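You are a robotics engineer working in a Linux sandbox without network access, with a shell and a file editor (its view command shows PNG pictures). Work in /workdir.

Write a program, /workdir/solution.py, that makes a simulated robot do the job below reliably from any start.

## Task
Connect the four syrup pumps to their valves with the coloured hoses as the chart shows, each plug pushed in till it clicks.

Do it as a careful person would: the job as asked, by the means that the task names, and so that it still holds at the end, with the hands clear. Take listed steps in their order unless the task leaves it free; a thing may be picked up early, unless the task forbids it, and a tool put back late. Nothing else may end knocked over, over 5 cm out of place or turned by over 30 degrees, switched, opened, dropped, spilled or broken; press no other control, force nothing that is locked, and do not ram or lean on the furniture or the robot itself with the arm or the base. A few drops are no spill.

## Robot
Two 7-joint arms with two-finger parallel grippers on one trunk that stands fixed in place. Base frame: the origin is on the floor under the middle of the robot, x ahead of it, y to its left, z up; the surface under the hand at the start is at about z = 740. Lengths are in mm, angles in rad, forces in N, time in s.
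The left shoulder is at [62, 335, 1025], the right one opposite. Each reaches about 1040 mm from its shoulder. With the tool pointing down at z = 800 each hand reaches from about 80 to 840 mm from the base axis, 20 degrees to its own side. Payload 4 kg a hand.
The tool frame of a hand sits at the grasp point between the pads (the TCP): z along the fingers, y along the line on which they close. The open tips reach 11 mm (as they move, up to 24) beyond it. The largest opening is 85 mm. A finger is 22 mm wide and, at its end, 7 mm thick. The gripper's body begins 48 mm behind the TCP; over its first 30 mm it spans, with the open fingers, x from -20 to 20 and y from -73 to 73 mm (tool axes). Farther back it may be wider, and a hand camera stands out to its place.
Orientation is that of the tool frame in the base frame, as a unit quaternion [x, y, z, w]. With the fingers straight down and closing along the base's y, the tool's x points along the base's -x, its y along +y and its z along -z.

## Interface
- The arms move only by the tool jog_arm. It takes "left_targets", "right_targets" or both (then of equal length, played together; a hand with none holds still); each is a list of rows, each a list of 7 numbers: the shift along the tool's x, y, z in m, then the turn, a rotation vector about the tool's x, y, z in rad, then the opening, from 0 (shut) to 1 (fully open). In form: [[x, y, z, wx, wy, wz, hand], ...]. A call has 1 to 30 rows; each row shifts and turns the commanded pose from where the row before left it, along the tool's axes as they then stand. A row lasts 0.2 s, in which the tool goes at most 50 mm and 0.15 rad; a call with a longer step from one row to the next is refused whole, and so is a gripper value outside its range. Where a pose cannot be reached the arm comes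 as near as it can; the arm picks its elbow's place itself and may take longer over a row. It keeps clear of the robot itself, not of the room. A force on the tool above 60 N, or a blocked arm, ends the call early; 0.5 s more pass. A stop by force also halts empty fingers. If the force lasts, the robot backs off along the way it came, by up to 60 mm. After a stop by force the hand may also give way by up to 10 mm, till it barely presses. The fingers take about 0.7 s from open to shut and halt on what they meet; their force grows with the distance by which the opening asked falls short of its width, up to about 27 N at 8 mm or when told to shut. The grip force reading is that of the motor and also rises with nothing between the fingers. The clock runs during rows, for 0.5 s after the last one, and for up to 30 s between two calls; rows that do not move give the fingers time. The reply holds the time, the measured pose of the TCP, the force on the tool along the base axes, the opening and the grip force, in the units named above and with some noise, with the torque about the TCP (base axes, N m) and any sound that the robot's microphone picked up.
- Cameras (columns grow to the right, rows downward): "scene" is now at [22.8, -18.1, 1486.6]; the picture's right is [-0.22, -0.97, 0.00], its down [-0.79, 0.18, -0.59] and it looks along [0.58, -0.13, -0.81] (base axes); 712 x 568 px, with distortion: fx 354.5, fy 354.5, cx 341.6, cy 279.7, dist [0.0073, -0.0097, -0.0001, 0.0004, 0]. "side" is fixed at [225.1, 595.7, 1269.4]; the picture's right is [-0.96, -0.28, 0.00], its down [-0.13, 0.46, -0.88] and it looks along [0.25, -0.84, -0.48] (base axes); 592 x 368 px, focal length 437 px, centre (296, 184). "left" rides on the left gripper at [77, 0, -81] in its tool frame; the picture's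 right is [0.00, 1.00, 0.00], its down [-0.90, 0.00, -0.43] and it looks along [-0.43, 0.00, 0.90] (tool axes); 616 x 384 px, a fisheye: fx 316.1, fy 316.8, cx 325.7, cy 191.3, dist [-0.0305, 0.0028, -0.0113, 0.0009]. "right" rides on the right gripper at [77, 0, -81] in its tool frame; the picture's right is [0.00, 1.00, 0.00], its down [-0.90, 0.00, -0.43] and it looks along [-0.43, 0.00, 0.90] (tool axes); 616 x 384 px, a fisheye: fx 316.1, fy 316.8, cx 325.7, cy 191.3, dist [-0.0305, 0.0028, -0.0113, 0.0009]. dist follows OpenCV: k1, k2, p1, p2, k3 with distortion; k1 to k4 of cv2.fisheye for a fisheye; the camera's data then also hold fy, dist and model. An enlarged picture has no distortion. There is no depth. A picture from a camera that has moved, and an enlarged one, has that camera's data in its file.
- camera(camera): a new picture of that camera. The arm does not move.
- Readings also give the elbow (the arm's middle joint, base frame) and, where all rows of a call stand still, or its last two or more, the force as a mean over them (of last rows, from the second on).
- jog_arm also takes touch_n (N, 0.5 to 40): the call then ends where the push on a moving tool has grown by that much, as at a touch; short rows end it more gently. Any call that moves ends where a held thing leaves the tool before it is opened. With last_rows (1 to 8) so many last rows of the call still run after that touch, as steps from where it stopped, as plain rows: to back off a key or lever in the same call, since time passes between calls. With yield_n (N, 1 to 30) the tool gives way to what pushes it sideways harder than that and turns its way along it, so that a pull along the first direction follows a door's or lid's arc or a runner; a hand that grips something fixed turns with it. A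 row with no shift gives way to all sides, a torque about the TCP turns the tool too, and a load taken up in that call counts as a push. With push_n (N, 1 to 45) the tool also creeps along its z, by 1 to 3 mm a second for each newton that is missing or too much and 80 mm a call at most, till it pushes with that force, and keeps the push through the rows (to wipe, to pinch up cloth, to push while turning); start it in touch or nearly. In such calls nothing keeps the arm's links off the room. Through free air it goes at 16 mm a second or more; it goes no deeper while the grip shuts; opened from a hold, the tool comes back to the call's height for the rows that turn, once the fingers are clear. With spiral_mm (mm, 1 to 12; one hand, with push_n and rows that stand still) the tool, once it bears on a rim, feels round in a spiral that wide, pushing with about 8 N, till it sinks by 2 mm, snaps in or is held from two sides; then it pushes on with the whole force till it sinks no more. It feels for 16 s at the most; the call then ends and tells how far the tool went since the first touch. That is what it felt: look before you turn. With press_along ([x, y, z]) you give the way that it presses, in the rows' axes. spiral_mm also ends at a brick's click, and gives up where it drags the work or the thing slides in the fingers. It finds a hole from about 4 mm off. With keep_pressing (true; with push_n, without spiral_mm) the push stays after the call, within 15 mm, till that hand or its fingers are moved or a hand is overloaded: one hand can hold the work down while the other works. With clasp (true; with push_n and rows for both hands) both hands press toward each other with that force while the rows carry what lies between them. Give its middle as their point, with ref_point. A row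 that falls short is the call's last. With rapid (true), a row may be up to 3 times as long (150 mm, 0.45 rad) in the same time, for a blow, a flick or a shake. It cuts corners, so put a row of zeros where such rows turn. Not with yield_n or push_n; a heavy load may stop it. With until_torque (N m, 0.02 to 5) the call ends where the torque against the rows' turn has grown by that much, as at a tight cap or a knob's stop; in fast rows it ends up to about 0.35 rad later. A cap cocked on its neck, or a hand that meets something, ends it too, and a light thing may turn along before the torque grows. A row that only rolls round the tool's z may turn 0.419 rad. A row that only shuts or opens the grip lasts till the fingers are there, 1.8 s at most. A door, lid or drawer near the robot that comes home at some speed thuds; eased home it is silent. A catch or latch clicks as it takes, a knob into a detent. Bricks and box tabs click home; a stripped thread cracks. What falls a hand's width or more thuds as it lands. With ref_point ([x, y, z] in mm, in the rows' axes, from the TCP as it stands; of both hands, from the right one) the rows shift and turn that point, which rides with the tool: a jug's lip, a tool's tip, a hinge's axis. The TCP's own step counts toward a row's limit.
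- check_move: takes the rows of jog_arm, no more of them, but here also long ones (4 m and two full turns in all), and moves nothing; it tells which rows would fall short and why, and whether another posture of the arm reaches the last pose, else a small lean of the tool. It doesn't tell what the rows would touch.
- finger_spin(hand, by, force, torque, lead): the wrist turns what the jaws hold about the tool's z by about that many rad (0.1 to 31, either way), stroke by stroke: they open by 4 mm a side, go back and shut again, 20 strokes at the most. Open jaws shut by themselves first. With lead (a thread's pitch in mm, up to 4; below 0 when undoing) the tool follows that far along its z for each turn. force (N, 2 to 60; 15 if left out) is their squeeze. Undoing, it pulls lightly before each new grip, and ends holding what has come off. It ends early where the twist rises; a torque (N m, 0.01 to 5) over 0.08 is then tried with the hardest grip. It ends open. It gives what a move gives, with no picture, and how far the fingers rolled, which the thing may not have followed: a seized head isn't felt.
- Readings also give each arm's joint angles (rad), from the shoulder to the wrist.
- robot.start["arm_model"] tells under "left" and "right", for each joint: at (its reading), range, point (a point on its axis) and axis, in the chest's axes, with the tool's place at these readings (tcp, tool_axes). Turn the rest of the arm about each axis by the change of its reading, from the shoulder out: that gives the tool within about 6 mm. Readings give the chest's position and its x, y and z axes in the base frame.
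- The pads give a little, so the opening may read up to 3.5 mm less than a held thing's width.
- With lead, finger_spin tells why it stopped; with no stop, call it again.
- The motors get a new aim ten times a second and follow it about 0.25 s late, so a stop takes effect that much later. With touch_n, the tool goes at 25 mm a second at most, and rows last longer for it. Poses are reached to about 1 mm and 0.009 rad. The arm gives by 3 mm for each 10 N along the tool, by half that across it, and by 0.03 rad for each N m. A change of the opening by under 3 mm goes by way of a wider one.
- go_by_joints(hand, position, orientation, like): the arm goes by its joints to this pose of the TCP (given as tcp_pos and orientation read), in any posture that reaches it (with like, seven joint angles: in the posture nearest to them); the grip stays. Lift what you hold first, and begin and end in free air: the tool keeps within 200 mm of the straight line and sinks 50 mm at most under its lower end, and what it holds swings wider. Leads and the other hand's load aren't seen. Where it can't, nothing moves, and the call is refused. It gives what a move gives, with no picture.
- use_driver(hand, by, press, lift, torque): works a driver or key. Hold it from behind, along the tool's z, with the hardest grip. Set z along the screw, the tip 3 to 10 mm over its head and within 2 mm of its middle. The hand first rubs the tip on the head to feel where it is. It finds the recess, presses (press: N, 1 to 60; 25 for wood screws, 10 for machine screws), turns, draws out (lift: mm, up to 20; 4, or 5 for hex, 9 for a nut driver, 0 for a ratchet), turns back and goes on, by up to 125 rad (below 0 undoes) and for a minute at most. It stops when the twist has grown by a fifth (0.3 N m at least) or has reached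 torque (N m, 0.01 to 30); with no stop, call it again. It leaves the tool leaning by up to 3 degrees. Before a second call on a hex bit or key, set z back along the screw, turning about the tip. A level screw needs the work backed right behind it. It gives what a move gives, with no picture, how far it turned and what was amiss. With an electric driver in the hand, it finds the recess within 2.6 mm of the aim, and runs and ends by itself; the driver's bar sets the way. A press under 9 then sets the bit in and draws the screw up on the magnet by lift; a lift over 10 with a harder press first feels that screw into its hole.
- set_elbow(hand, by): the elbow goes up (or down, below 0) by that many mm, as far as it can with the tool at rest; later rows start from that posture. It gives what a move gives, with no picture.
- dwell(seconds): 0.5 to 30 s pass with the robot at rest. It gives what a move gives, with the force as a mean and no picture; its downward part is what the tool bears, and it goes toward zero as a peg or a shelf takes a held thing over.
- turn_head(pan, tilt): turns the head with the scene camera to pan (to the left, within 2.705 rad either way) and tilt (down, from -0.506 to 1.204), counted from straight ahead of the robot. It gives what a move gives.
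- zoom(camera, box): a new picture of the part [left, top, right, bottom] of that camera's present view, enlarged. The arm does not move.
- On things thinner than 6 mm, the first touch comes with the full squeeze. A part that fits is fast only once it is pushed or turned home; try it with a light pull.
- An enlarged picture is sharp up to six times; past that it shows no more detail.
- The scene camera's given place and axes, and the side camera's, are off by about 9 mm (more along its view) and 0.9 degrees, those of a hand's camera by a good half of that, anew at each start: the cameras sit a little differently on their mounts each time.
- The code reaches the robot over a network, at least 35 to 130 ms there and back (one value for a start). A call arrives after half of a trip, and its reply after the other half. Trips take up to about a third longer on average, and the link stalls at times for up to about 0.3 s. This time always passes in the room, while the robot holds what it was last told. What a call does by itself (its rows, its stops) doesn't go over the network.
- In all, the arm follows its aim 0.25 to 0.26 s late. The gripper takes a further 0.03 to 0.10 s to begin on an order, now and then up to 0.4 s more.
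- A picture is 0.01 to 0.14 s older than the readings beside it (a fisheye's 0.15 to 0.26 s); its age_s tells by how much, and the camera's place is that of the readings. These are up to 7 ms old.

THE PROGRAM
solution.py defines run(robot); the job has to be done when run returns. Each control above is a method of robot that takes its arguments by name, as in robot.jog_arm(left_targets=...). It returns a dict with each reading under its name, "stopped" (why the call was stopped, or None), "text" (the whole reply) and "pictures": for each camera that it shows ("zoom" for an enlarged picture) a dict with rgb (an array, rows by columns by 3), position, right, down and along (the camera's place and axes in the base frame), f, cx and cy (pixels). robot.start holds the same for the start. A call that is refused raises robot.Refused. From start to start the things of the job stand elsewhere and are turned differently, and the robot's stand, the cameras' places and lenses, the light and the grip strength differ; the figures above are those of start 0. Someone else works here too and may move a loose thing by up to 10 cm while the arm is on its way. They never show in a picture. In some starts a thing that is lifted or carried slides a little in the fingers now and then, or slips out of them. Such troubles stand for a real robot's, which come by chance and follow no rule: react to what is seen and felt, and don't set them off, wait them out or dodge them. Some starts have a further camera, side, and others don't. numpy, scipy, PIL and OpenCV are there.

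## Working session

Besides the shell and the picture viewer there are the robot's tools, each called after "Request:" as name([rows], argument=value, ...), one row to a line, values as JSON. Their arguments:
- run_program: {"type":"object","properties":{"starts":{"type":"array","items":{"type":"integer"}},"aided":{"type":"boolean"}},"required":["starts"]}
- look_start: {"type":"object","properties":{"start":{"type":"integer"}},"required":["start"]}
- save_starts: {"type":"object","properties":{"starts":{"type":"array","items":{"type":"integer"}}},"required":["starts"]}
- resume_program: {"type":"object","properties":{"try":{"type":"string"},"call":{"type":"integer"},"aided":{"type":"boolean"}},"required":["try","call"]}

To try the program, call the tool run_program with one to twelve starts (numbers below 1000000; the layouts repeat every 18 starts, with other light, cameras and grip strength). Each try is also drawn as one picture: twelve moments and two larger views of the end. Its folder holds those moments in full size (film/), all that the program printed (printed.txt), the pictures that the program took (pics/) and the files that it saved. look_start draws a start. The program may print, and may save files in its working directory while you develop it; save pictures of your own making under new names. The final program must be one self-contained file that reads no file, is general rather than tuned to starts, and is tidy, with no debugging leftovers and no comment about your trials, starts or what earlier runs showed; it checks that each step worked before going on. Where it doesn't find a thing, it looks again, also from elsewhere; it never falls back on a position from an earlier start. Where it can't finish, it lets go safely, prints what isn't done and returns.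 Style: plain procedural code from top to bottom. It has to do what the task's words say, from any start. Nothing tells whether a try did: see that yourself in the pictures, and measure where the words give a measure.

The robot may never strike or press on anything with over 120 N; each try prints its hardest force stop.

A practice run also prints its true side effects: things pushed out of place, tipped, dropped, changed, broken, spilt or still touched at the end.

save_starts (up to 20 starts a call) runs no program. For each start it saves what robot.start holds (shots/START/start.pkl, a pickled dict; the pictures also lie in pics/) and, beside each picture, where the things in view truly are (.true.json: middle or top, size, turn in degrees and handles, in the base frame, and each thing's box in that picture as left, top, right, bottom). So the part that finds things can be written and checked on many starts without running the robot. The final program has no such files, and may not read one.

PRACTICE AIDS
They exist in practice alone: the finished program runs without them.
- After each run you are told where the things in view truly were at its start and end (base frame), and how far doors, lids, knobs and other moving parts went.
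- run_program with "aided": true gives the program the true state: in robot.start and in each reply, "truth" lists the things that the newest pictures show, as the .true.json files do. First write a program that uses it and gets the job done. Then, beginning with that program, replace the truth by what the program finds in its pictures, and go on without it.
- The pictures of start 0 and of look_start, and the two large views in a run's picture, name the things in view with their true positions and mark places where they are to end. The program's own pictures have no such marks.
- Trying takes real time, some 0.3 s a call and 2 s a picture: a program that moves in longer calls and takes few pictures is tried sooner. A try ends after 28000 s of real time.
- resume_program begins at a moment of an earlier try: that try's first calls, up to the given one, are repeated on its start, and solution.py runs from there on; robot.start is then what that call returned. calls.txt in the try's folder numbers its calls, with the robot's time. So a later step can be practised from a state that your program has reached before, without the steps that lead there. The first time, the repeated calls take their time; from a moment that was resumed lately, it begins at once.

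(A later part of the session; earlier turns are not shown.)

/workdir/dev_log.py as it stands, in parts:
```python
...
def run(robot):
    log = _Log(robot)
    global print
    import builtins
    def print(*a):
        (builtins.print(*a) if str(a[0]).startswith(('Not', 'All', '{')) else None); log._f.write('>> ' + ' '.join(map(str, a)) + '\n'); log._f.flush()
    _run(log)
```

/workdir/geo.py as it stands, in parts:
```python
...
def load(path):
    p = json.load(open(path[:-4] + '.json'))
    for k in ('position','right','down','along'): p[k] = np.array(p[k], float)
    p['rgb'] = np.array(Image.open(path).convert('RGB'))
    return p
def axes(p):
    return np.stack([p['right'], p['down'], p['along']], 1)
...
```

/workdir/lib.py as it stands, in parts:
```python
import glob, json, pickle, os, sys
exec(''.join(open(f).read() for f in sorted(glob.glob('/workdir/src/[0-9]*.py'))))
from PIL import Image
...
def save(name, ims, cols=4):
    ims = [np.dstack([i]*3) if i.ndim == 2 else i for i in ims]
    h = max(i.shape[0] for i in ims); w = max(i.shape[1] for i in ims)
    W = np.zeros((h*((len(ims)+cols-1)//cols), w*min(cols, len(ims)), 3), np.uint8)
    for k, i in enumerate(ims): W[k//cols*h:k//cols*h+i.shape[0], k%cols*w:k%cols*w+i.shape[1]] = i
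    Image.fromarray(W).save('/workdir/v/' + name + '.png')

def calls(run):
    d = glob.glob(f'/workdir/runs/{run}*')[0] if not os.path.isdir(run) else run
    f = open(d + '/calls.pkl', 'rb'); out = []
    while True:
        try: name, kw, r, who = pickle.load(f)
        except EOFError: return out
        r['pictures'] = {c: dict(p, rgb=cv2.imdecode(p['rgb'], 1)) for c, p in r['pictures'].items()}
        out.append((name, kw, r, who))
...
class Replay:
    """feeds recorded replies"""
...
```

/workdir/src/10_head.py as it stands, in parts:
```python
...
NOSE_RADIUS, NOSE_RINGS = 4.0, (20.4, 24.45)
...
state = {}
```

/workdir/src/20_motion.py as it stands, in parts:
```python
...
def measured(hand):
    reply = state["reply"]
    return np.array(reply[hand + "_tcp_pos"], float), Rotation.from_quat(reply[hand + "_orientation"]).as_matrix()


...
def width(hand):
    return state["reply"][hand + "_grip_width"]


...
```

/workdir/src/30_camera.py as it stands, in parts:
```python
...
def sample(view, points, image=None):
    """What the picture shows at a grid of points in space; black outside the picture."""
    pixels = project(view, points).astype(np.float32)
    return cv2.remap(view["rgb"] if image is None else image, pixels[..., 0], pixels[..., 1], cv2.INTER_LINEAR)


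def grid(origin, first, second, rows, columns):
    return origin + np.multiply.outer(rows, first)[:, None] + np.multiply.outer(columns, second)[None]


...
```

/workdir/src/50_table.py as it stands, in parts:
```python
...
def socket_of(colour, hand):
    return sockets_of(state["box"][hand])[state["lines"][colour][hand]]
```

View /workdir/v/s6.png

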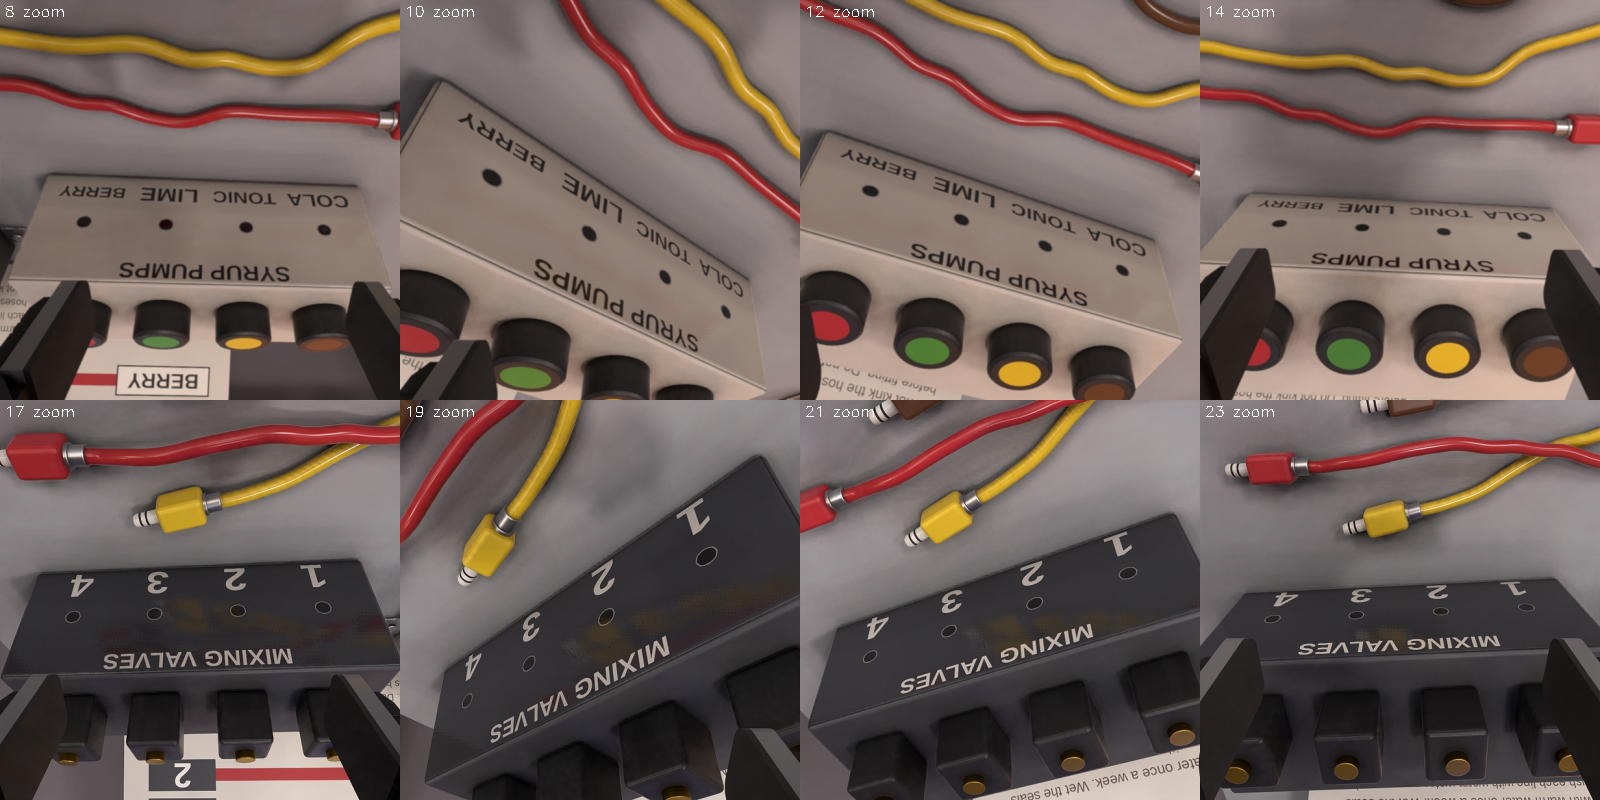

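View /workdir/v/s.png

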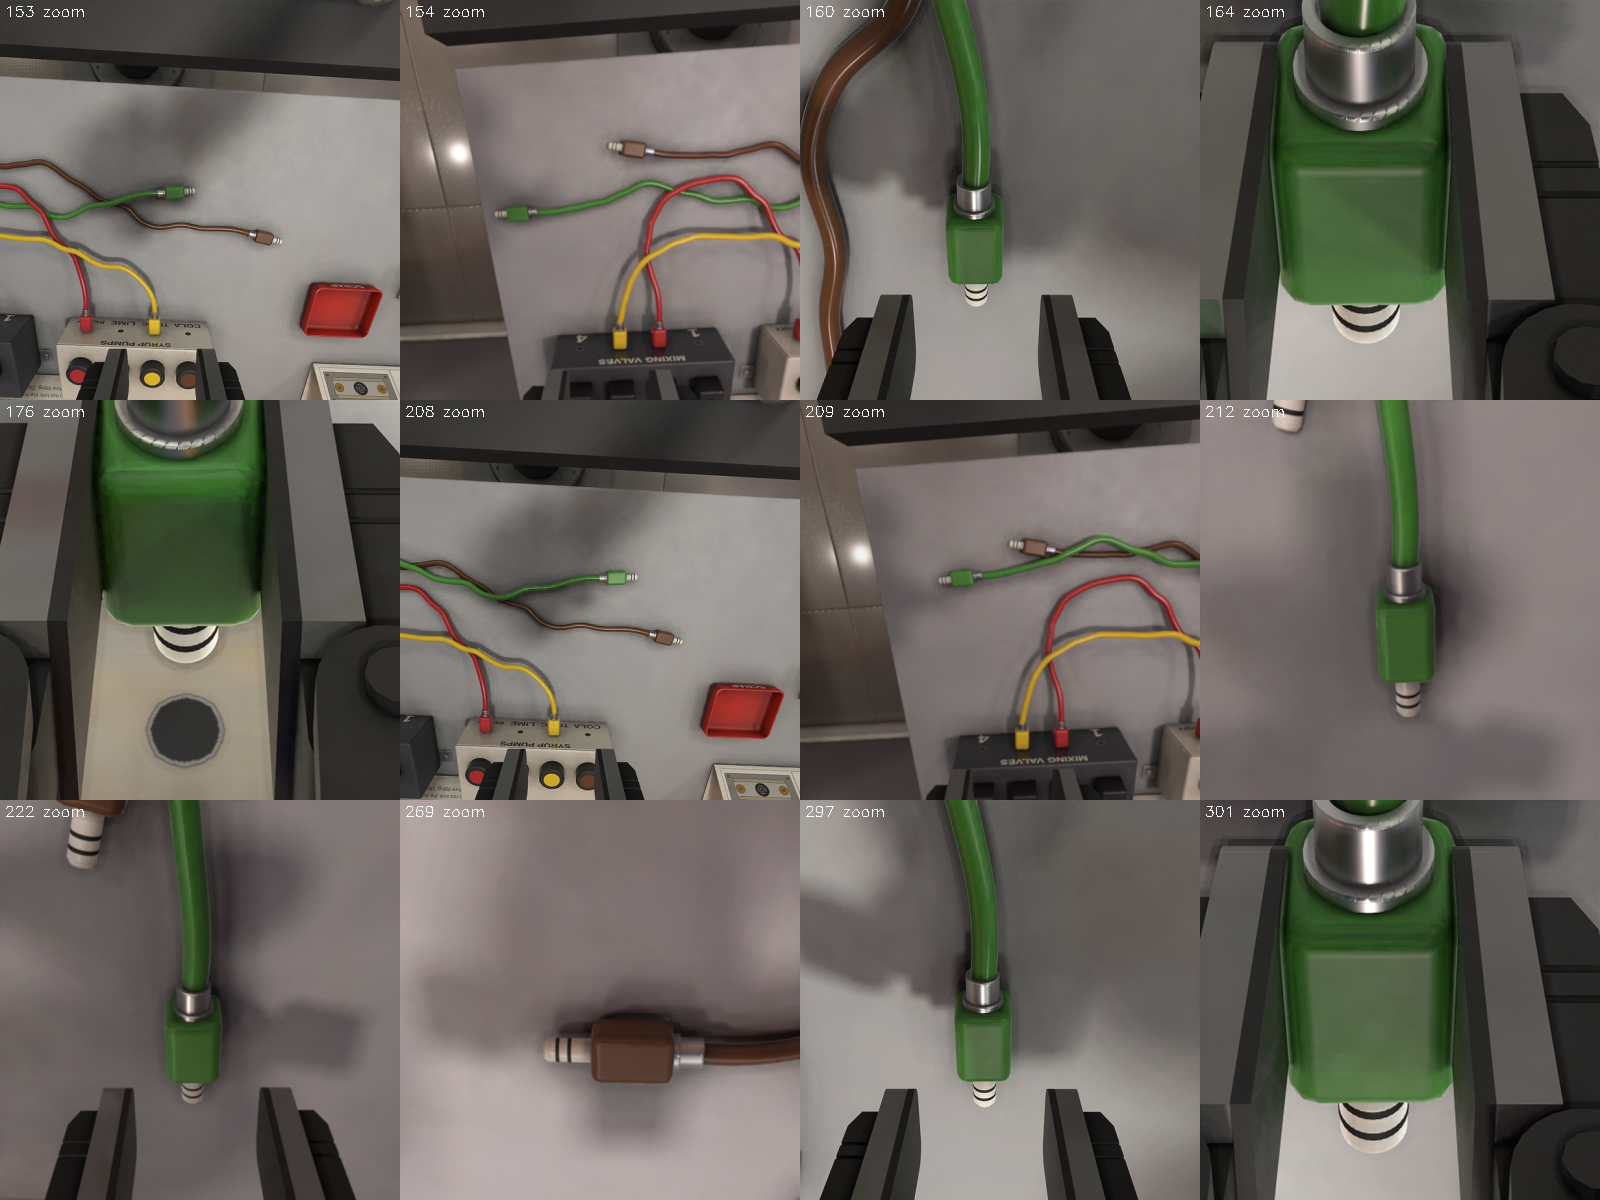

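```bash
cd /workdir; mkdir -p data; cp -r src src_012; cat > harvest.py <<'E'
import sys, copy, builtins, glob, pickle
run_name = sys.argv[1]
exec(open('lib.py').read().replace('/workdir/src/', '/workdir/%s/' % sys.argv[2]))
cs = calls(run_name); rp = Replay(cs, len(cs) - 1); out = []
def small(view): return dict(view, rgb=cv2.imencode('.png', view['rgb'])[1])
def snap(): return copy.deepcopy({k: v for k, v in state.items() if k not in ('reply', 'lens')})
_fn = find_nose
def find_nose(view, colour, grey, middle, axes):
    hand = cs[rp.n][1]['camera']
    out.append(dict(kind='held', n=rp.n, hand=hand, colour=colour, grey=grey, middle=middle, axes=axes, view=small(view), tool=measured(hand), who=cs[rp.n][3], socket=socket_of(colour, hand), box=state['box'][hand], width=width(hand)))
    return _fn(view, colour, grey, middle, axes)
_ns = next_step
def next_step():
    out.append(dict(kind='plan', n=rp.n, state=snap())); return _ns()
_fb = fit_box
def fit_box(sightings, box):
    out.append(dict(kind='box', n=rp.n, sightings=[(small(v), p) for v, p in sightings], box=box)); return _fb(sightings, box)
_fp = fit_plug
def fit_plug(view, colour, middle, axes, slack):
    r = _fp(view, colour, middle, axes, slack)
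    out.append(dict(kind='lying', n=rp.n, view=small(view), colour=colour, middle=middle, axes=axes, result=r, who=cs[rp.n][3])); return r
def print(*a): pass
try: run(rp)
except (Stop, AssertionError) as e: builtins.print(run_name, 'stopped', e)
pickle.dump(out, open(f'data/{run_name}.pkl', 'wb'))
E
time (for s in 0 1 2 3 4 5 6 7 8 9 10 11; do echo $s; done | xargs -P2 -I{} sh -c 'OMP_NUM_THREADS=1 python3 harvest.py runs_dummy src_012 2>/dev/null; true' ); sed -i "s#d = glob.glob(f'/workdir/runs/{run}\*')\[0\]#d = sorted(glob.glob(f'/workdir/runs/{run}*'))[0]#" lib.py; time (for s in 0 1 2 3 4 5 6 7 8 9 10 11; do echo $s; done | xargs -P2 -I{} sh -c 'OMP_NUM_THREADS=1 python3 harvest.py 012_start{} src_012'); ls -la data
```

```text
total 379264
drwxr-xr-x  2 agent agent     4096 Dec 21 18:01 .
drwxr-xr-x 11 agent agent     4096 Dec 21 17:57 ..
-rw-r--r--  1 agent agent 28113428 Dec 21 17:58 012_start0.pkl
-rw-r--r--  1 agent agent 25814573 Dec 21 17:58 012_start1.pkl
-rw-r--r--  1 agent agent 24681045 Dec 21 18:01 012_start10.pkl
-rw-r--r--  1 agent agent 29469089 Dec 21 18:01 012_start11.pkl
-rw-r--r--  1 agent agent 53789290 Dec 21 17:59 012_start2.pkl
-rw-r--r--  1 agent agent 45622116 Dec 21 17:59 012_start3.pkl
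-rw-r--r--  1 agent agent 31582694 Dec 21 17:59 012_start4.pkl
-rw-r--r--  1 agent agent 38571280 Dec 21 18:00 012_start5.pkl
-rw-r--r--  1 agent agent  4922637 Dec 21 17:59 012_start6.pkl
-rw-r--r--  1 agent agent 35526075 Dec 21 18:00 012_start7.pkl
-rw-r--r--  1 agent agent 28685366 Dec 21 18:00 012_start8.pkl
-rw-r--r--  1 agent agent 41557759 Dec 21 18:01 012_start9.pkl
real	0m2.190s
user	0m3.792s
sys	0m0.525s

real	4m11.122s
user	7m25.024s
sys	0m29.136s
```

```bash
cd /workdir; df -h . | tail -1; cat >> lib.py <<'E'
def harvested(run, kind):
    out = [d for d in pickle.load(open(f'/workdir/data/{run}.pkl', 'rb')) if d['kind'] == kind]
    big = lambda v: dict(v, rgb=cv2.imdecode(v['rgb'], 1))
    for d in out:
        if 'view' in d: d['view'] = big(d['view'])
        if 'sightings' in d: d['sightings'] = [(big(v), p) for v, p in d['sightings']]
        d['run'] = run
    return out
E
cat > t15.py <<'E'
from lib import *
for s in range(12):
  for d in harvested(f'012_start{s}','box'):
    box,fix,mis=fit_box(d['sightings'],d['box'])
    print(s,d['n'],len(d['sightings']),d['box'],box,fix[:3],np.degrees(fix[3:]),mis)
ims=[]
for d in harvested('012_start6','box'):
  if len(d['sightings'])==4:
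    for v,p in d['sightings']:
        im=v['rgb'].copy()
        for q in p: cv2.circle(im,tuple(np.int32(q)),9,(0,255,255),2)
        ims.append(cv2.resize(im,(300,300)))
save('s',ims)
E
python3 t15.py
```

```text
/dev/vda        252G  3.0G   79G   4% /
0 15 4 [627.  -37.5 740.    0. ] [640.37 -38.64 741.33  -0.01] [-5.15 -0.41 -9.8 ] [-1.04  0.77 -0.23] [0.13 0.31 0.06 0.29]
0 24 4 [ 639.5 -342.5  740.     0. ] [ 639.73 -340.3   741.76    0.  ] [ 3.   -0.7  -8.56] [-0.01 -0.15 -0.28] [0.41 0.27 0.11 0.17]
1 14 4 [587.   62.5 740.    0. ] [589.34  63.01 740.19   0.  ] [-0.42 -1.83 -6.41] [ 0.   -0.12  0.6 ] [0.12 0.2  0.07 0.11]
1 23 4 [ 589.5 -247.5  740.     0. ] [ 590.29 -242.29  739.16    0.  ] [ 4.82 -3.9   3.17] [-0.18  0.15  0.12] [0.09 0.32 0.11 0.26]
2 15 4 [537.  60. 740.   0.] [539.5   62.4  739.26  -0.  ] [ 3.31 -4.24  1.1 ] [-0.22 -0.24  0.04] [0.11 0.26 0.17 0.42]
2 24 4 [ 539.5 -257.5  740.     0. ] [ 539.8  -241.73  739.99    0.  ] [ 0.1  -5.02 -1.51] [-0.35 -0.39  0.14] [0.17 0.22 0.12 0.29]
3 14 4 [684.5  60.  740.    0. ] [690.    64.17 738.91  -0.  ] [ 1.8  -4.62 11.95] [-0.48  0.02  0.11] [0.27 0.82 0.15 0.26]
3 23 4 [ 689.5 -240.   740.     0. ] [ 690.17 -241.78  739.21    0.  ] [-0.92 -1.96 -1.54] [-0.11 -0.17 -0.3 ] [0.19 0.45 0.06 0.2 ]
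4 14 4 [679.5 157.5 740.    0. ] [690.01 165.65 737.26   0.  ] [ 3.68 -1.67  8.93] [-0.51  0.35  0.07] [1.11 0.54 0.07 0.1 ]
4 23 4 [ 687. -155.  740.    0.] [ 689.47 -142.01  738.32   -0.  ] [ 0.59 -5.32  1.37] [-0.61 -0.13  0.21] [0.13 0.22 0.13 0.34]
5 14 4 [677.  65. 740.   0.] [690.85  61.68 738.46  -0.  ] [-2.89  5.93  1.12] [ 0.34 -0.45  0.27] [0.06 0.4  0.14 0.34]
5 23 4 [ 687. -240.  740.    0.] [ 689.83 -240.94  740.73    0.01] [ 1.59 -3.41 -5.48] [-0.68 -0.47 -0.33] [0.21 0.39 0.14 0.4 ]
6 14 4 [667.   12.5 740.    0. ] [701.33 -28.22 776.51  -0.04] [-25.    80.88 -20.02] [ 9.5  -2.84  2.43] [8.77 5.63 3.37 1.25]
6 14 3 [667.   12.5 740.    0. ] [688.95 -12.38 740.05  -0.09] [-12.3   60.06   6.41] [10.61 -2.05  6.8 ] [3.25 3.08 4.7 ]
6 23 4 [ 674.5 -290.   740.     0. ] [ 690.66 -292.15  740.43    0.  ] [-0.34  7.17  7.08] [-0.48 -0.08 -0.03] [0.04 0.32 0.06 0.17]
7 15 4 [572. -35. 740.   0.] [589.62 -37.55 740.03  -0.01] [-3.85  2.22 10.61] [-0.69 -0.17 -0.04] [0.14 0.45 0.11 0.3 ]
7 24 4 [ 582. -340.  740.    0.] [ 588.13 -343.42  737.3     0.01] [-3.87 -2.51  4.39] [-0.44 -0.49 -0.83] [1.18 0.42 0.18 0.45]
8 15 4 [579.5  10.  740.    0. ] [590.12  13.92 738.29  -0.01] [ 3.57 -3.23  6.58] [-0.86 -0.02  0.18] [0.79 0.73 0.13 0.61]
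8 24 4 [ 587. -290.  740.    0.] [ 589.78 -292.76  741.36    0.01] [-5.96  1.43  2.74] [ 0.13  0.43 -0.05] [0.38 0.35 0.11 0.38]
9 14 4 [629.5  12.5 740.    0. ] [640.15  12.96 739.14  -0.  ] [-1.03  0.14  6.91] [-0.2  -0.33  0.31] [0.1  0.32 0.1  0.2 ]
9 23 4 [ 639.5 -297.5  740.     0. ] [ 640.48 -291.19  741.05    0.  ] [ 5.18  3.08 -1.19] [ 0.66 -0.08 -0.18] [0.19 0.21 0.07 0.12]
10 14 4 [684.5  60.  740.    0. ] [689.58  62.34 739.97   0.  ] [  0.56  -3.11 -12.42] [-0.04  0.23 -0.01] [0.2  0.27 0.13 0.22]
10 23 4 [ 692.  -247.5  740.     0. ] [ 690.9  -243.19  739.59   -0.  ] [-1.59 -2.55 -1.84] [-0.56  0.36  0.4 ] [0.29 0.67 0.79 0.26]
11 14 4 [587.  107.5 740.    0. ] [588.98 114.04 739.49  -0.  ] [ 4.73 -4.31  2.97] [-0.4   0.06  0.06] [0.19 0.83 0.23 0.37]
11 23 4 [ 589.5 -207.5  740.     0. ] [ 589.39 -190.9   740.3     0.01] [-2.28 -0.7   2.35] [ 0.16  0.61 -0.45] [0.18 0.27 0.15 0.29]
```

View /workdir/v/s.png

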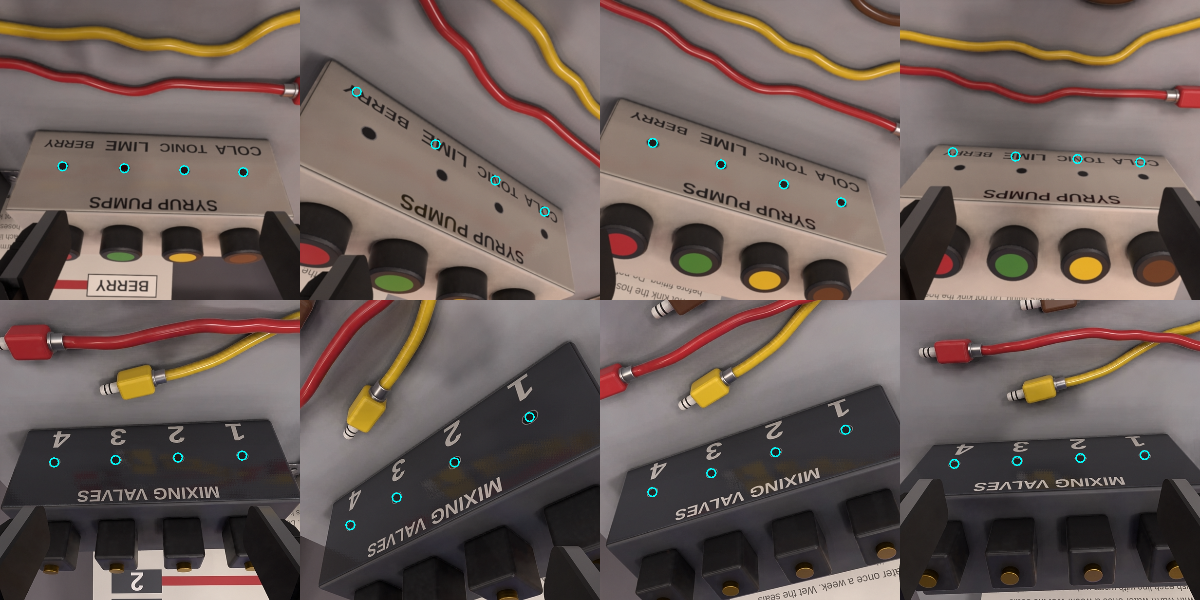

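```bash
cd /workdir; cat > t16.py <<'E'
from lib import *
H=[d for s in range(12) for d in harvested(f'012_start{s}','held')]
for d in H: d['view']['rgb']=cv2.imencode('.png',d['view']['rgb'])[1]
pickle.dump(H,open('data/held.pkl','wb')); print(len(H), cv2.imdecode(H[0]['view']['rgb'],1).shape)
E
python3 t16.py; cat > t17.py <<'E'
from lib import *
H=pickle.load(open('data/held.pkl','rb'))
ims=[]
for k in range(0,len(H),4):
    d=H[k+(k//4)%4] if k+3<len(H) else H[k]; v=dict(d['view'],rgb=cv2.imdecode(d['view']['rgb'],1)); m,ax=d['middle'],d['axes']
    lw=np.cross(m+NOSE_RINGS[1]*ax[:,0]-v['origin'],ax[:,1]); lw/=np.linalg.norm(lw)
    im=sample(v,grid(m+20*ax[:,0],lw,ax[:,1],np.arange(-20,16,0.2),np.arange(-12,12,0.2))).copy()
    ims.append(im)
save('s',ims,13)
E
python3 t17.py
```

```text
178 (616, 616, 3)
```

View /workdir/v/s.png

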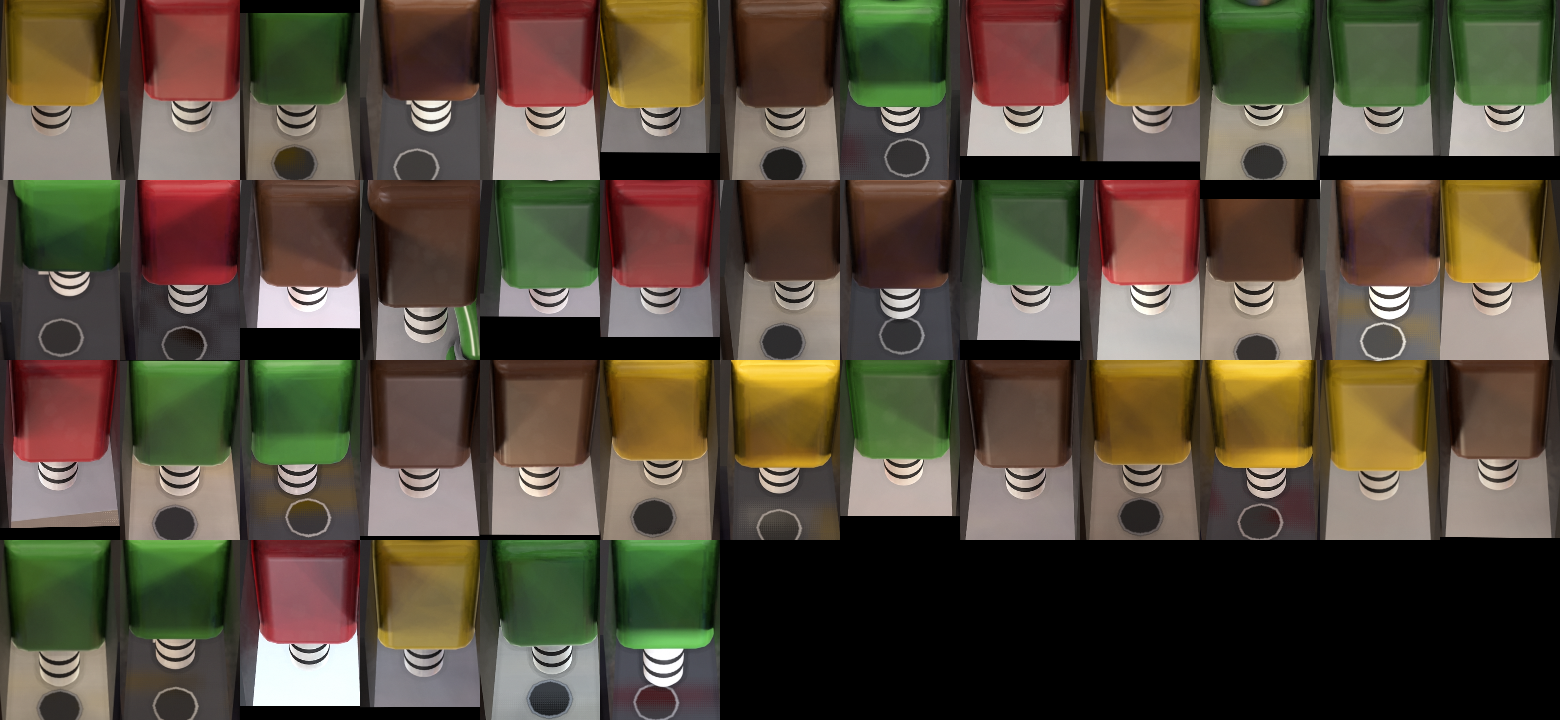

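```bash
cd /workdir; cat > t18.py <<'E'
from lib import *
H=pickle.load(open('data/held.pkl','rb'))
def nose_in_view(view, middle, axes):
    tip = middle + NOSE_RINGS[1] * axes[:, 0] + NOSE_RADIUS * axes[:, 2]
    sight = (tip - view["origin"]) / np.linalg.norm(tip - view["origin"])
    ahead = np.cross(axes[:, 1], sight); ahead *= np.sign(ahead @ axes[:, 0]) / np.linalg.norm(ahead)
    slant = np.arcsin(sight @ axes[:, 0])
    cell = 0.1
    rows, columns = np.arange(-20, 14, cell), np.arange(-12, 12, cell)
    rgb = np.log(cv2.GaussianBlur(sample(view, grid(tip, ahead, axes[:, 1], rows, columns)), (0, 0), 1.5) + 12.0).astype(np.float32)
    shade = rgb.min(2)
    def moved(image, down, across):
        return np.roll(image, (-round(down / cell), -round(across / cell)), (0, 1))
    def ring(along):
        return np.mean([moved(shade, along * np.cos(slant) + NOSE_RADIUS * (np.cos(a) - 1) * np.sin(slant), NOSE_RADIUS * np.sin(a)) for a in np.linspace(-1.0, 1.0, 9)], 0)
    rings = np.min([ring(along) for along in (-2.0, 1.8, 3.2)], 0) - ring(0)
    rings *= (np.abs(rows) < 10)[:, None] * (np.abs(columns) < 5)
    r, c = np.unravel_index(rings.argmax(), rings.shape)
    step = np.linalg.norm(moved(rgb, 0.4, 0) - moved(rgb, -0.4, 0), axis=2)
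    sat = np.ptp(rgb, axis=2)
    drop = moved(sat, -0.5, 0) - moved(sat, 0.5, 0)
    flanks = (np.abs(np.abs(columns - columns[c]) - 5.2) < 0.8)
    gap = rows[r] - rows
    win = (gap > 0.3) & (gap < 9)
    e1 = step[:, flanks].mean(1) * win
    e2 = drop[:, np.abs(columns - columns[c]) < 6].mean(1) * win
    return rings[r, c], rows[r], columns[c], gap[e1.argmax()], e1.max(), gap[e2.argmax()], e2.max(), np.degrees(slant)
res=[]
for d in H:
    v=dict(d['view'],rgb=cv2.imdecode(d['view']['rgb'],1))
    res.append(nose_in_view(v,d['middle'],d['axes']))
res=np.array(res)
last={}
for d,r in zip(H,res):
    key=(d['run'],d['hand'])
    if 'line_up' not in d['who']: last[key]=r; continue
    if key in last:
        a=last.pop(key); print(d['run'][9:],d['n'],d['hand'][0],d['colour'][:3],'ring %.2f %.2f'%(a[0],r[0]),'at %.1f %.1f'%(a[1],r[1]),'e1 %.1f %.1f'%(a[3],r[3]),'e2 %.1f %.1f (%.2f %.2f)'%(a[5],r[5],a[6],r[6]),'sl %.0f'%a[7])
E
python3 t18.py
```

```text
0 52 l yel ring 1.13 1.15 at -0.6 -0.7 e1 4.3 4.5 e2 4.2 4.4 (1.05 1.03) sl 55
0 60 r yel ring 1.09 0.94 at -1.0 -1.8 e1 4.4 4.3 e2 4.4 4.4 (0.92 1.33) sl 55
0 94 l red ring 1.16 1.17 at 0.5 -0.2 e1 4.8 5.0 e2 4.7 4.9 (0.57 0.65) sl 54
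0 101 r red ring 1.10 0.96 at -1.4 -1.8 e1 4.3 4.3 e2 4.3 4.4 (0.68 1.02) sl 55
0 136 l gre ring 1.11 1.14 at -0.7 -0.6 e1 4.4 4.6 e2 4.3 4.7 (0.37 0.41) sl 55
0 143 r gre ring 1.09 0.97 at -1.4 -1.8 e1 4.3 4.4 e2 4.3 4.4 (0.44 0.70) sl 55
0 197 l bro ring 1.17 1.24 at -2.4 -2.4 e1 4.8 5.1 e2 4.7 4.9 (0.42 0.29) sl 55
0 205 r bro ring 1.05 0.91 at -1.2 -1.6 e1 4.3 4.3 e2 4.3 4.3 (0.31 0.58) sl 55
1 51 l red ring 1.15 1.19 at -0.4 -0.7 e1 4.2 4.4 e2 4.1 4.3 (0.75 0.74) sl 56
1 58 r red ring 1.08 0.88 at -1.2 -0.9 e1 3.7 3.6 e2 3.6 3.7 (0.78 1.11) sl 58
1 92 l yel ring 1.14 1.17 at -0.2 -0.1 e1 4.1 4.2 e2 4.0 4.2 (1.09 1.03) sl 56
1 100 r yel ring 1.11 0.96 at -0.4 -0.3 e1 4.0 3.9 e2 4.0 3.9 (0.96 1.35) sl 57
1 134 l bro ring 1.19 1.19 at -0.4 -0.3 e1 4.3 4.3 e2 4.2 4.3 (0.40 0.37) sl 56
1 142 r bro ring 1.09 0.91 at -1.7 -1.1 e1 3.8 3.8 e2 3.8 3.8 (0.31 0.54) sl 58
1 176 l gre ring 1.15 1.17 at -0.2 0.1 e1 4.1 4.3 e2 4.0 4.4 (0.42 0.41) sl 56
1 183 r gre ring 1.05 0.83 at -1.4 -1.0 e1 3.6 3.5 e2 3.6 3.7 (0.46 0.69) sl 58
2 52 l red ring 1.13 1.17 at -0.9 -0.6 e1 3.8 4.1 e2 3.8 3.9 (0.73 0.71) sl 57
2 60 r red ring 1.03 0.85 at -1.4 -1.4 e1 3.9 3.7 e2 3.8 3.7 (0.68 1.06) sl 57
2 115 l yel ring 1.14 1.22 at -0.9 -0.5 e1 3.9 4.2 e2 3.8 4.1 (1.08 0.95) sl 57
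2 122 r yel ring 1.01 0.86 at -1.0 -1.3 e1 3.8 3.7 e2 3.7 3.8 (0.90 1.33) sl 57
2 176 l gre ring 1.00 0.91 at -2.3 -2.3 e1 2.8 2.9 e2 2.7 2.9 (0.44 0.34) sl 57
2 313 l gre ring 1.16 1.18 at -1.5 -1.6 e1 3.7 4.0 e2 3.7 4.0 (0.42 0.41) sl 57
2 320 r gre ring 0.93 0.58 at -4.3 -4.7 e1 3.4 3.3 e2 3.3 3.5 (0.38 0.38) sl 56
3 51 l red ring 1.03 1.14 at -0.7 -1.1 e1 3.3 3.6 e2 3.2 3.5 (0.81 0.71) sl 59
3 58 r red ring 1.11 0.86 at -1.1 -1.1 e1 4.1 3.9 e2 4.1 3.9 (0.96 1.04) sl 56
3 110 l yel ring 1.09 1.14 at -0.8 -0.9 e1 3.3 3.5 e2 3.2 3.3 (1.09 0.91) sl 59
3 117 r yel ring 1.18 0.94 at -1.6 -1.0 e1 4.1 4.0 e2 4.0 4.1 (1.09 1.24) sl 56
3 151 l bro ring 1.09 1.15 at -1.1 -1.2 e1 3.5 3.7 e2 3.6 3.6 (0.50 0.29) sl 59
3 158 r bro ring 1.26 1.25 at 4.7 4.5 e1 5.2 5.3 e2 5.1 5.3 (0.34 0.38) sl 56
3 213 l gre ring 1.10 1.18 at -0.8 -0.5 e1 3.4 3.8 e2 3.4 3.7 (0.42 0.38) sl 59
3 220 r gre ring 1.12 0.96 at -1.1 -1.0 e1 4.1 4.1 e2 4.1 4.3 (0.53 0.65) sl 56
4 51 l red ring 1.13 1.18 at -1.8 -1.6 e1 3.8 4.1 e2 3.7 4.0 (0.89 0.68) sl 57
4 58 r red ring 1.08 0.89 at -0.8 -1.1 e1 3.6 3.6 e2 3.5 3.7 (0.70 1.02) sl 58
4 92 l bro ring 1.14 1.22 at -1.4 -1.7 e1 4.1 4.2 e2 4.0 4.2 (0.39 0.32) sl 57
4 99 r bro ring 1.07 1.09 at -0.6 0.0 e1 3.8 4.3 e2 3.7 4.3 (0.35 0.44) sl 57
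4 174 l yel ring 1.13 1.23 at -1.2 -1.0 e1 3.8 4.0 e2 3.7 3.9 (1.04 0.95) sl 57
4 181 r yel ring 0.99 0.96 at -0.4 0.9 e1 3.4 3.9 e2 3.4 4.1 (1.01 1.23) sl 58
4 216 l gre ring 1.14 1.22 at -1.0 -1.8 e1 3.9 4.2 e2 3.8 4.2 (0.50 0.39) sl 57
4 223 r gre ring 1.09 0.92 at -1.0 -1.1 e1 3.8 3.7 e2 3.7 3.9 (0.48 0.69) sl 57
5 109 l red ring 1.18 1.32 at -0.7 -6.2 e1 4.8 2.0 e2 4.7 4.2 (0.88 0.74) sl 54
5 118 r red ring 1.10 0.93 at -0.8 -0.9 e1 4.2 4.1 e2 4.1 4.1 (0.72 1.06) sl 56
5 152 l bro ring 1.18 1.19 at -1.1 -1.0 e1 4.7 4.8 e2 4.6 4.8 (0.40 0.38) sl 54
5 159 r bro ring 0.92 1.08 at -1.0 0.0 e1 4.1 4.7 e2 4.1 4.9 (0.40 0.60) sl 56
5 215 l gre ring 1.17 1.21 at -1.3 -1.7 e1 4.9 5.1 e2 4.8 5.2 (0.45 0.38) sl 53
5 222 r gre ring 1.06 0.95 at -0.9 -0.8 e1 4.2 4.1 e2 4.2 4.3 (0.55 0.66) sl 56
5 256 l yel ring 1.16 1.18 at -0.9 -1.4 e1 4.6 5.0 e2 4.6 4.9 (1.09 0.93) sl 53
5 263 r yel ring 1.13 0.94 at -0.9 -0.8 e1 4.2 4.1 e2 4.1 4.2 (0.90 1.29) sl 56
7 52 l red ring 1.12 1.14 at 0.1 -0.3 e1 4.1 4.4 e2 4.1 4.3 (0.82 0.70) sl 56
7 60 r red ring 1.11 0.93 at -1.6 -1.6 e1 3.9 3.9 e2 3.9 4.0 (0.82 1.04) sl 57
7 114 l gre ring 1.13 1.18 at -0.1 -0.6 e1 4.2 4.5 e2 4.1 4.6 (0.40 0.33) sl 56
7 124 r gre ring 1.06 1.07 at -1.4 -0.8 e1 3.9 4.2 e2 3.9 4.5 (0.53 0.54) sl 57
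7 198 l yel ring 1.14 1.30 at 0.2 1.3 e1 4.2 5.8 e2 4.1 5.7 (0.95 0.96) sl 56
7 207 r yel ring 1.12 0.95 at -1.9 -2.5 e1 4.0 3.9 e2 4.0 4.0 (1.02 1.30) sl 57
7 241 l bro ring 1.13 1.17 at -0.1 -0.6 e1 4.2 4.5 e2 4.1 4.4 (0.31 0.30) sl 56
7 249 r bro ring 1.16 1.03 at -3.9 -3.9 e1 4.2 4.1 e2 4.1 4.2 (0.38 0.45) sl 57
8 72 l bro ring 1.12 1.13 at -1.0 -1.4 e1 3.9 4.1 e2 3.8 3.9 (0.38 0.33) sl 58
8 79 r bro ring 1.11 0.93 at -0.4 -0.4 e1 4.1 4.2 e2 4.1 4.2 (0.37 0.46) sl 56
8 114 l yel ring 1.07 1.01 at -2.1 -2.6 e1 3.4 3.6 e2 3.3 3.4 (1.04 0.89) sl 58
8 121 r yel ring 0.95 0.67 at -0.9 -1.1 e1 3.6 3.3 e2 3.6 3.4 (1.09 1.32) sl 55
8 157 l red ring 1.20 1.25 at 0.0 -0.1 e1 4.8 5.1 e2 4.7 5.0 (0.92 0.69) sl 59
8 166 r red ring 1.20 1.27 at 1.8 -0.9 e1 5.4 2.8 e2 5.3 2.8 (0.64 0.98) sl 55
8 202 l gre ring 1.13 1.21 at -2.5 -1.7 e1 3.7 4.5 e2 3.6 4.4 (0.47 0.33) sl 58
8 210 r gre ring 1.07 1.07 at -0.1 0.8 e1 4.1 4.6 e2 4.0 4.7 (0.36 0.62) sl 56
9 71 l bro ring 1.12 1.14 at -1.1 -0.8 e1 4.1 4.3 e2 4.0 4.2 (0.52 0.34) sl 57
9 78 r bro ring 1.16 1.02 at 0.0 0.0 e1 4.4 4.4 e2 4.3 4.3 (0.34 0.56) sl 55
9 112 l yel ring 1.06 1.07 at -1.3 -1.1 e1 4.0 4.2 e2 3.9 4.1 (0.98 1.01) sl 56
9 119 r yel ring 1.11 0.98 at -0.1 -0.2 e1 4.4 4.2 e2 4.3 4.2 (1.07 1.32) sl 55
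10 51 l red ring 1.07 1.06 at -0.5 -0.3 e1 4.1 4.3 e2 4.1 4.3 (0.81 0.65) sl 56
10 58 r red ring 1.04 0.90 at -0.9 -1.5 e1 4.1 4.1 e2 4.1 4.1 (0.71 1.01) sl 57
10 92 l yel ring 1.08 1.12 at 0.3 0.1 e1 4.1 4.4 e2 4.1 4.3 (1.00 0.93) sl 55
10 100 r yel ring 1.03 0.83 at 0.1 -0.5 e1 4.0 4.0 e2 4.0 4.1 (0.98 1.28) sl 56
10 134 l bro ring 1.05 1.05 at -0.8 -0.8 e1 4.0 4.2 e2 3.9 4.1 (0.40 0.32) sl 56
10 141 r bro ring 1.09 0.95 at -1.8 -2.3 e1 4.3 4.4 e2 4.2 4.3 (0.36 0.52) sl 56
10 175 l gre ring 1.04 1.22 at 0.0 1.3 e1 4.2 5.2 e2 4.1 5.4 (0.49 0.31) sl 55
10 183 r gre ring 1.05 0.96 at -1.5 -2.0 e1 4.2 4.1 e2 4.2 4.2 (0.37 0.60) sl 56
11 51 l bro ring 1.21 1.30 at -3.0 -2.4 e1 4.1 5.0 e2 4.1 5.1 (0.19 0.30) sl 58
11 60 r bro ring 0.96 0.71 at -0.6 -0.8 e1 3.8 3.8 e2 3.8 3.9 (0.26 0.52) sl 57
11 96 l red ring 1.15 1.20 at -1.3 -1.7 e1 3.9 4.2 e2 3.8 4.1 (0.65 0.77) sl 58
11 104 r red ring 0.98 0.84 at 0.4 1.6 e1 4.1 4.4 e2 4.0 4.4 (0.85 1.05) sl 56
11 159 l yel ring 1.18 1.25 at -1.0 -1.4 e1 3.8 4.1 e2 3.8 4.0 (0.94 0.90) sl 58
11 166 r yel ring 0.98 0.86 at -0.3 -0.3 e1 3.8 4.1 e2 3.7 4.3 (0.81 0.96) sl 57
11 201 l gre ring 1.17 1.25 at -0.4 -0.8 e1 4.0 4.2 e2 4.0 4.1 (0.40 0.44) sl 57
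11 208 r gre ring 0.95 1.11 at -0.2 -1.3 e1 3.8 2.9 e2 3.7 2.9 (0.40 0.65) sl 57
```

```bash
cd /workdir; show(){ awk -v a=$2 -v b=$3 '/^[0-9]+ /{n=$1} n>=a && n<=b' runs/$1/log.txt | sed 's/ q \[.*//; s/ wall.*//; s/<connect.*\]/]/; s/STOP stopped in row \([0-9]*\).*/STOP \1/' | cut -c1-200 | paste -sd' ' | sed 's/  */ /g; s/ \([0-9]\+ [a-z_]* \[\)/\n\1/g'; }; declare -f show > show.sh; show 012_start5 109 117; echo; show 012_start8 166 172; echo; show 012_start2 176 183; echo; show 012_start7 198 206; echo; show 012_start11 208 214
```

```text
109 zoom [look<inspect_held<line_up<push_in] {'camera': 'left', 'box': [274, 252, 375, 342]} >> nose 1.23 0.89 >> held left [ 2.5 -1.2 2.4] [2. 0. 1.9] >> line up left [-0. -0.2 -0.7] 1.0
110 jog_arm [move<line_up<push_in] 182.2 l [650.2, -20.3, 804.6] ylr 0 9 -0 F [-3.5, 0.8, 0.5] w 18.2 g 25.3
111 jog_arm [move<slide<push_in] {'touch_n': 6} 183.5 l [650.2, -19.8, 804.7] ylr 0 9 -0 F [-1.4, -0.2, 0.0] w 18.2 g 25.0 STOP 3
112 jog_arm [push_in] {'push_n': 12, 'spiral_mm': 5} 189.4 l [660.6, -20.4, 810.1] ylr 0 7 1 F [-1.0, -0.1, -1.6] w 18.2 g 24.8 STOP 3 ['the left tool went since the first touch: [10.3, -0.7, 5.5]']
113 jog_arm [move<slide<push_in] {'touch_n': 24} 191.8 l [664.5, -20.7, 811.4] ylr 0 6 1 F [0.5, -0.6, 0.8] w 18.2 g 24.9 STOP 9 >> push left red [-6. 0.1 6.4] [ 0.5 -0.6 0.8]
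114 jog_arm [move<slide<push_in] {'touch_n': 24} 194.2 l [669.0, -21.0, 812.1] ylr 0 4 1 F [-19.6, 5.9, 9.8] w 18.2 g 24.5 HEARD snap >> push left red [-1.5 -0.2 7.1] snap [-19.6 5.9 9.8]
115 jog_arm [move<slide<push_in] 196.2 l [668.1, -20.7, 811.5] ylr 0 6 1 F [-0.9, 0.6, 1.9] w 18.2 g 24.8
116 jog_arm [move<slide<push_in] {'touch_n': 3} 197.5 l [668.1, -20.7, 811.5] ylr 0 6 1 F [1.0, -1.0, 0.8] w 18.2 g 25.0 STOP 4 >> pull True 0.1 [ 1. -1. 0.8] snap
117 jog_arm [move<slide<push_in] 198.5 l [668.0, -20.7, 811.5] ylr 0 6 1 F [0.8, -0.1, 3.0] w 18.2 g 24.7

166 zoom [look<inspect_held<line_up<push_in] {'camera': 'right', 'box': [275, 251, 377, 343]} >> nose 1.11 1.0 >> held right [-1.2 0.2 -1.2] [ 0. -0. -0.] >> line up right [-0. 0.4 0.7] 0.2
167 jog_arm [move<line_up<push_in] 272.0 r [549.3, -266.3, 804.9] ylr 0 9 -0 F [0.3, -0.2, -1.0] w 17.9 g 44.3
168 jog_arm [move<slide<push_in] {'touch_n': 6} 273.9 r [557.5, -265.3, 805.2] ylr 0 9 -0 F [-4.9, -0.1, 0.9] w 17.9 g 43.6
169 jog_arm [push_in] {'push_n': 12, 'spiral_mm': 5} 280.5 r [568.9, -264.7, 801.2] ylr -0 7 -0 F [-0.6, 0.5, 0.7] w 17.9 g 44.1 STOP 3 ['the right tool went since the first touch: [11.5, 0.4, -3.9]']
170 jog_arm [move<slide<push_in] {'touch_n': 24} 281.8 r [569.3, -264.6, 801.4] ylr 0 6 -0 F [-11.3, -0.5, 3.5] w 17.9 g 43.7 >> push right red [ 0.7 0.8 -3.5] [-11.3 -0.5 3.5]
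171 jog_arm [move<slide<push_in] {'touch_n': 24} 283.0 r [573.1, -264.7, 801.5] ylr 0 6 -0 F [-11.3, -1.6, 4.5] w 17.9 g 43.5 HEARD snap >> push right red [ 4.5 0.7 -3.4] snap [-11.3 -1.6 4.5]
172 jog_arm [move<slide<push_in] 284.4 r [573.1, -264.7, 801.4] ylr 0 7 -0 F [-1.0, 0.2, 0.5] w 17.9 g 43.1

176 zoom [look<inspect_held<line_up<push_in] {'camera': 'left', 'box': [275, 250, 376, 340]} >> nose 0.89 1.0 >> held left [1.5 0.6 1.6] [-0. 0. 0.] >> line up left [0. 0.5 0.2] -0.1
177 jog_arm [move<line_up<push_in] 279.4 l [500.3, 36.6, 803.0] ylr -0 9 0 F [0.0, -0.7, 0.7] w 17.8 g 37.7
178 jog_arm [move<slide<push_in] {'touch_n': 6} 281.5 l [507.0, 34.7, 804.5] ylr -0 9 0 F [-0.8, -0.2, 0.0] w 17.8 g 37.8 STOP 7
179 jog_arm [push_in] {'push_n': 12, 'spiral_mm': 5} 291.5 l [516.0, 35.3, 806.4] ylr -2 6 2 F [-0.1, -0.2, -1.1] w 17.8 g 37.9 STOP 3 ['the left tool went since the first touch: [5.8, 0.6, 1.3]']
180 jog_arm [move<slide<push_in] {'touch_n': 24} 293.3 l [516.4, 35.2, 806.7] ylr -2 5 2 F [-16.9, 3.2, 6.6] w 17.8 g 37.5 >> push left green [-1.8 0.2 3. ] [-16.9 3.2 6.6]
181 jog_arm [move<slide<push_in] {'touch_n': 24} 294.5 l [516.3, 35.1, 806.9] ylr -2 5 2 F [-19.9, 4.3, 5.4] w 17.8 g 37.8 >> push left green [-1.9 0.1 3.2] [-19.9 4.3 5.4]
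182 jog_arm [move<slide<push_in] {'touch_n': 24} 295.6 l [516.6, 34.9, 807.0] ylr -2 5 2 F [-25.2, 6.1, 8.3] w 17.8 g 38.4 >> push left green [-1.6 -0.1 3.3] [-25.2 6.1 8.3]
183 jog_arm [move<slide<push_in] 298.6 l [486.9, 35.7, 805.3] ylr -2 6 2 F [0.1, -0.9, -1.0] w 17.8 g 38.0

198 zoom [look<inspect_held<line_up<push_in] {'camera': 'left', 'box': [274, 249, 375, 340]} >> nose 1.22 1.0 >> held left [-0.8 -0.4 -0.9] [-0.6 -0. -0.6] >> line up left [-0. -1.1 -0.2] -0.7
199 jog_arm [move<line_up<push_in] 333.3 l [550.0, -10.4, 803.9] ylr -0 9 0 F [-0.2, -1.1, -0.4] w 17.8 g 31.1
200 jog_arm [move<slide<push_in] {'touch_n': 6} 335.1 l [555.6, -10.8, 803.5] ylr -1 9 0 F [-0.3, 0.0, -1.2] w 17.8 g 30.7 STOP 6
201 jog_arm [push_in] {'push_n': 12, 'spiral_mm': 5} 340.4 l [567.3, -9.8, 803.2] ylr -0 6 -1 F [-0.4, -1.4, 0.3] w 17.8 g 30.2 STOP 3 ['the left tool went since the first touch: [11.5, 1.2, -1.3]']
202 jog_arm [move<slide<push_in] {'touch_n': 24} 342.0 l [568.5, -9.9, 803.6] ylr -0 6 -0 F [-13.9, 4.0, 3.8] w 17.8 g 30.7 >> push left yellow [ 0. 0. -0.9] [-13.9 4. 3.8]
203 jog_arm [move<slide<push_in] {'touch_n': 24} 343.2 l [572.0, -9.9, 803.7] ylr -0 6 -0 F [-11.4, 4.3, 3.7] w 17.8 g 30.8 HEARD snap >> push left yellow [ 3.5 0. -0.8] snap [-11.4 4.3 3.7]
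204 jog_arm [move<slide<push_in] 344.8 l [571.9, -9.7, 803.5] ylr -0 6 -1 F [-1.2, -2.0, 1.7] w 17.8 g 30.5
205 jog_arm [move<slide<push_in] {'touch_n': 3} 345.9 l [571.9, -9.7, 803.5] ylr -0 6 -1 F [0.3, -1.7, 0.5] w 17.8 g 31.1 STOP 3 >> pull True 0.9 [ 0.3 -1.7 0.5] snap
206 jog_arm [move<slide<push_in] 346.9 l [571.9, -9.8, 803.5] ylr -0 6 -1 F [-0.3, -0.3, -0.6] w 17.8 g 30.6

208 zoom [look<inspect_held<line_up<push_in] {'camera': 'right', 'box': [275, 253, 378, 345]} >> nose 0.88 1.0 >> held right [-0.9 0.8 -1. ] [-1. -0. -1.1] >> line up right [ 0. -0.7 -0.5] -1.4
209 jog_arm [move<line_up<push_in] 315.9 r [550.4, -274.4, 800.5] ylr 0 9 -0 F [-1.1, 1.4, -0.6] w 18.0 g 30.7
210 jog_arm [move<slide<push_in] {'touch_n': 6} 317.9 r [559.6, -274.8, 799.0] ylr 0 9 -0 F [-4.1, 1.9, -1.8] w 18.0 g 30.6
211 jog_arm [move<slide<push_in] {'touch_n': 24} 320.0 r [565.7, -274.9, 799.6] ylr 0 8 -0 F [-16.2, 0.0, 2.4] w 18.0 g 30.5 >> push right green [-2.9 -1.3 -1.4] [-16.2 0. 2.4]
212 jog_arm [move<slide<push_in] {'touch_n': 24} 321.2 r [567.0, -274.9, 799.8] ylr 0 8 -0 F [-21.8, 0.1, 5.0] w 18.0 g 30.9 >> push right green [-1.6 -1.3 -1.2] [-21.8 0.1 5. ]
213 jog_arm [move<slide<push_in] {'touch_n': 24} 322.3 r [569.8, -274.9, 800.0] ylr 0 7 -0 F [-21.8, -0.7, 6.2] w 18.0 g 31.3 >> push right green [ 1.2 -1.3 -1. ] [-21.8 -0.7 6.2]
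214 jog_arm [move<slide<push_in] 325.5 r [537.2, -275.1, 801.4] ylr 0 9 -0 F [-0.1, 1.5, -0.1] w 18.0 g 30.6
```

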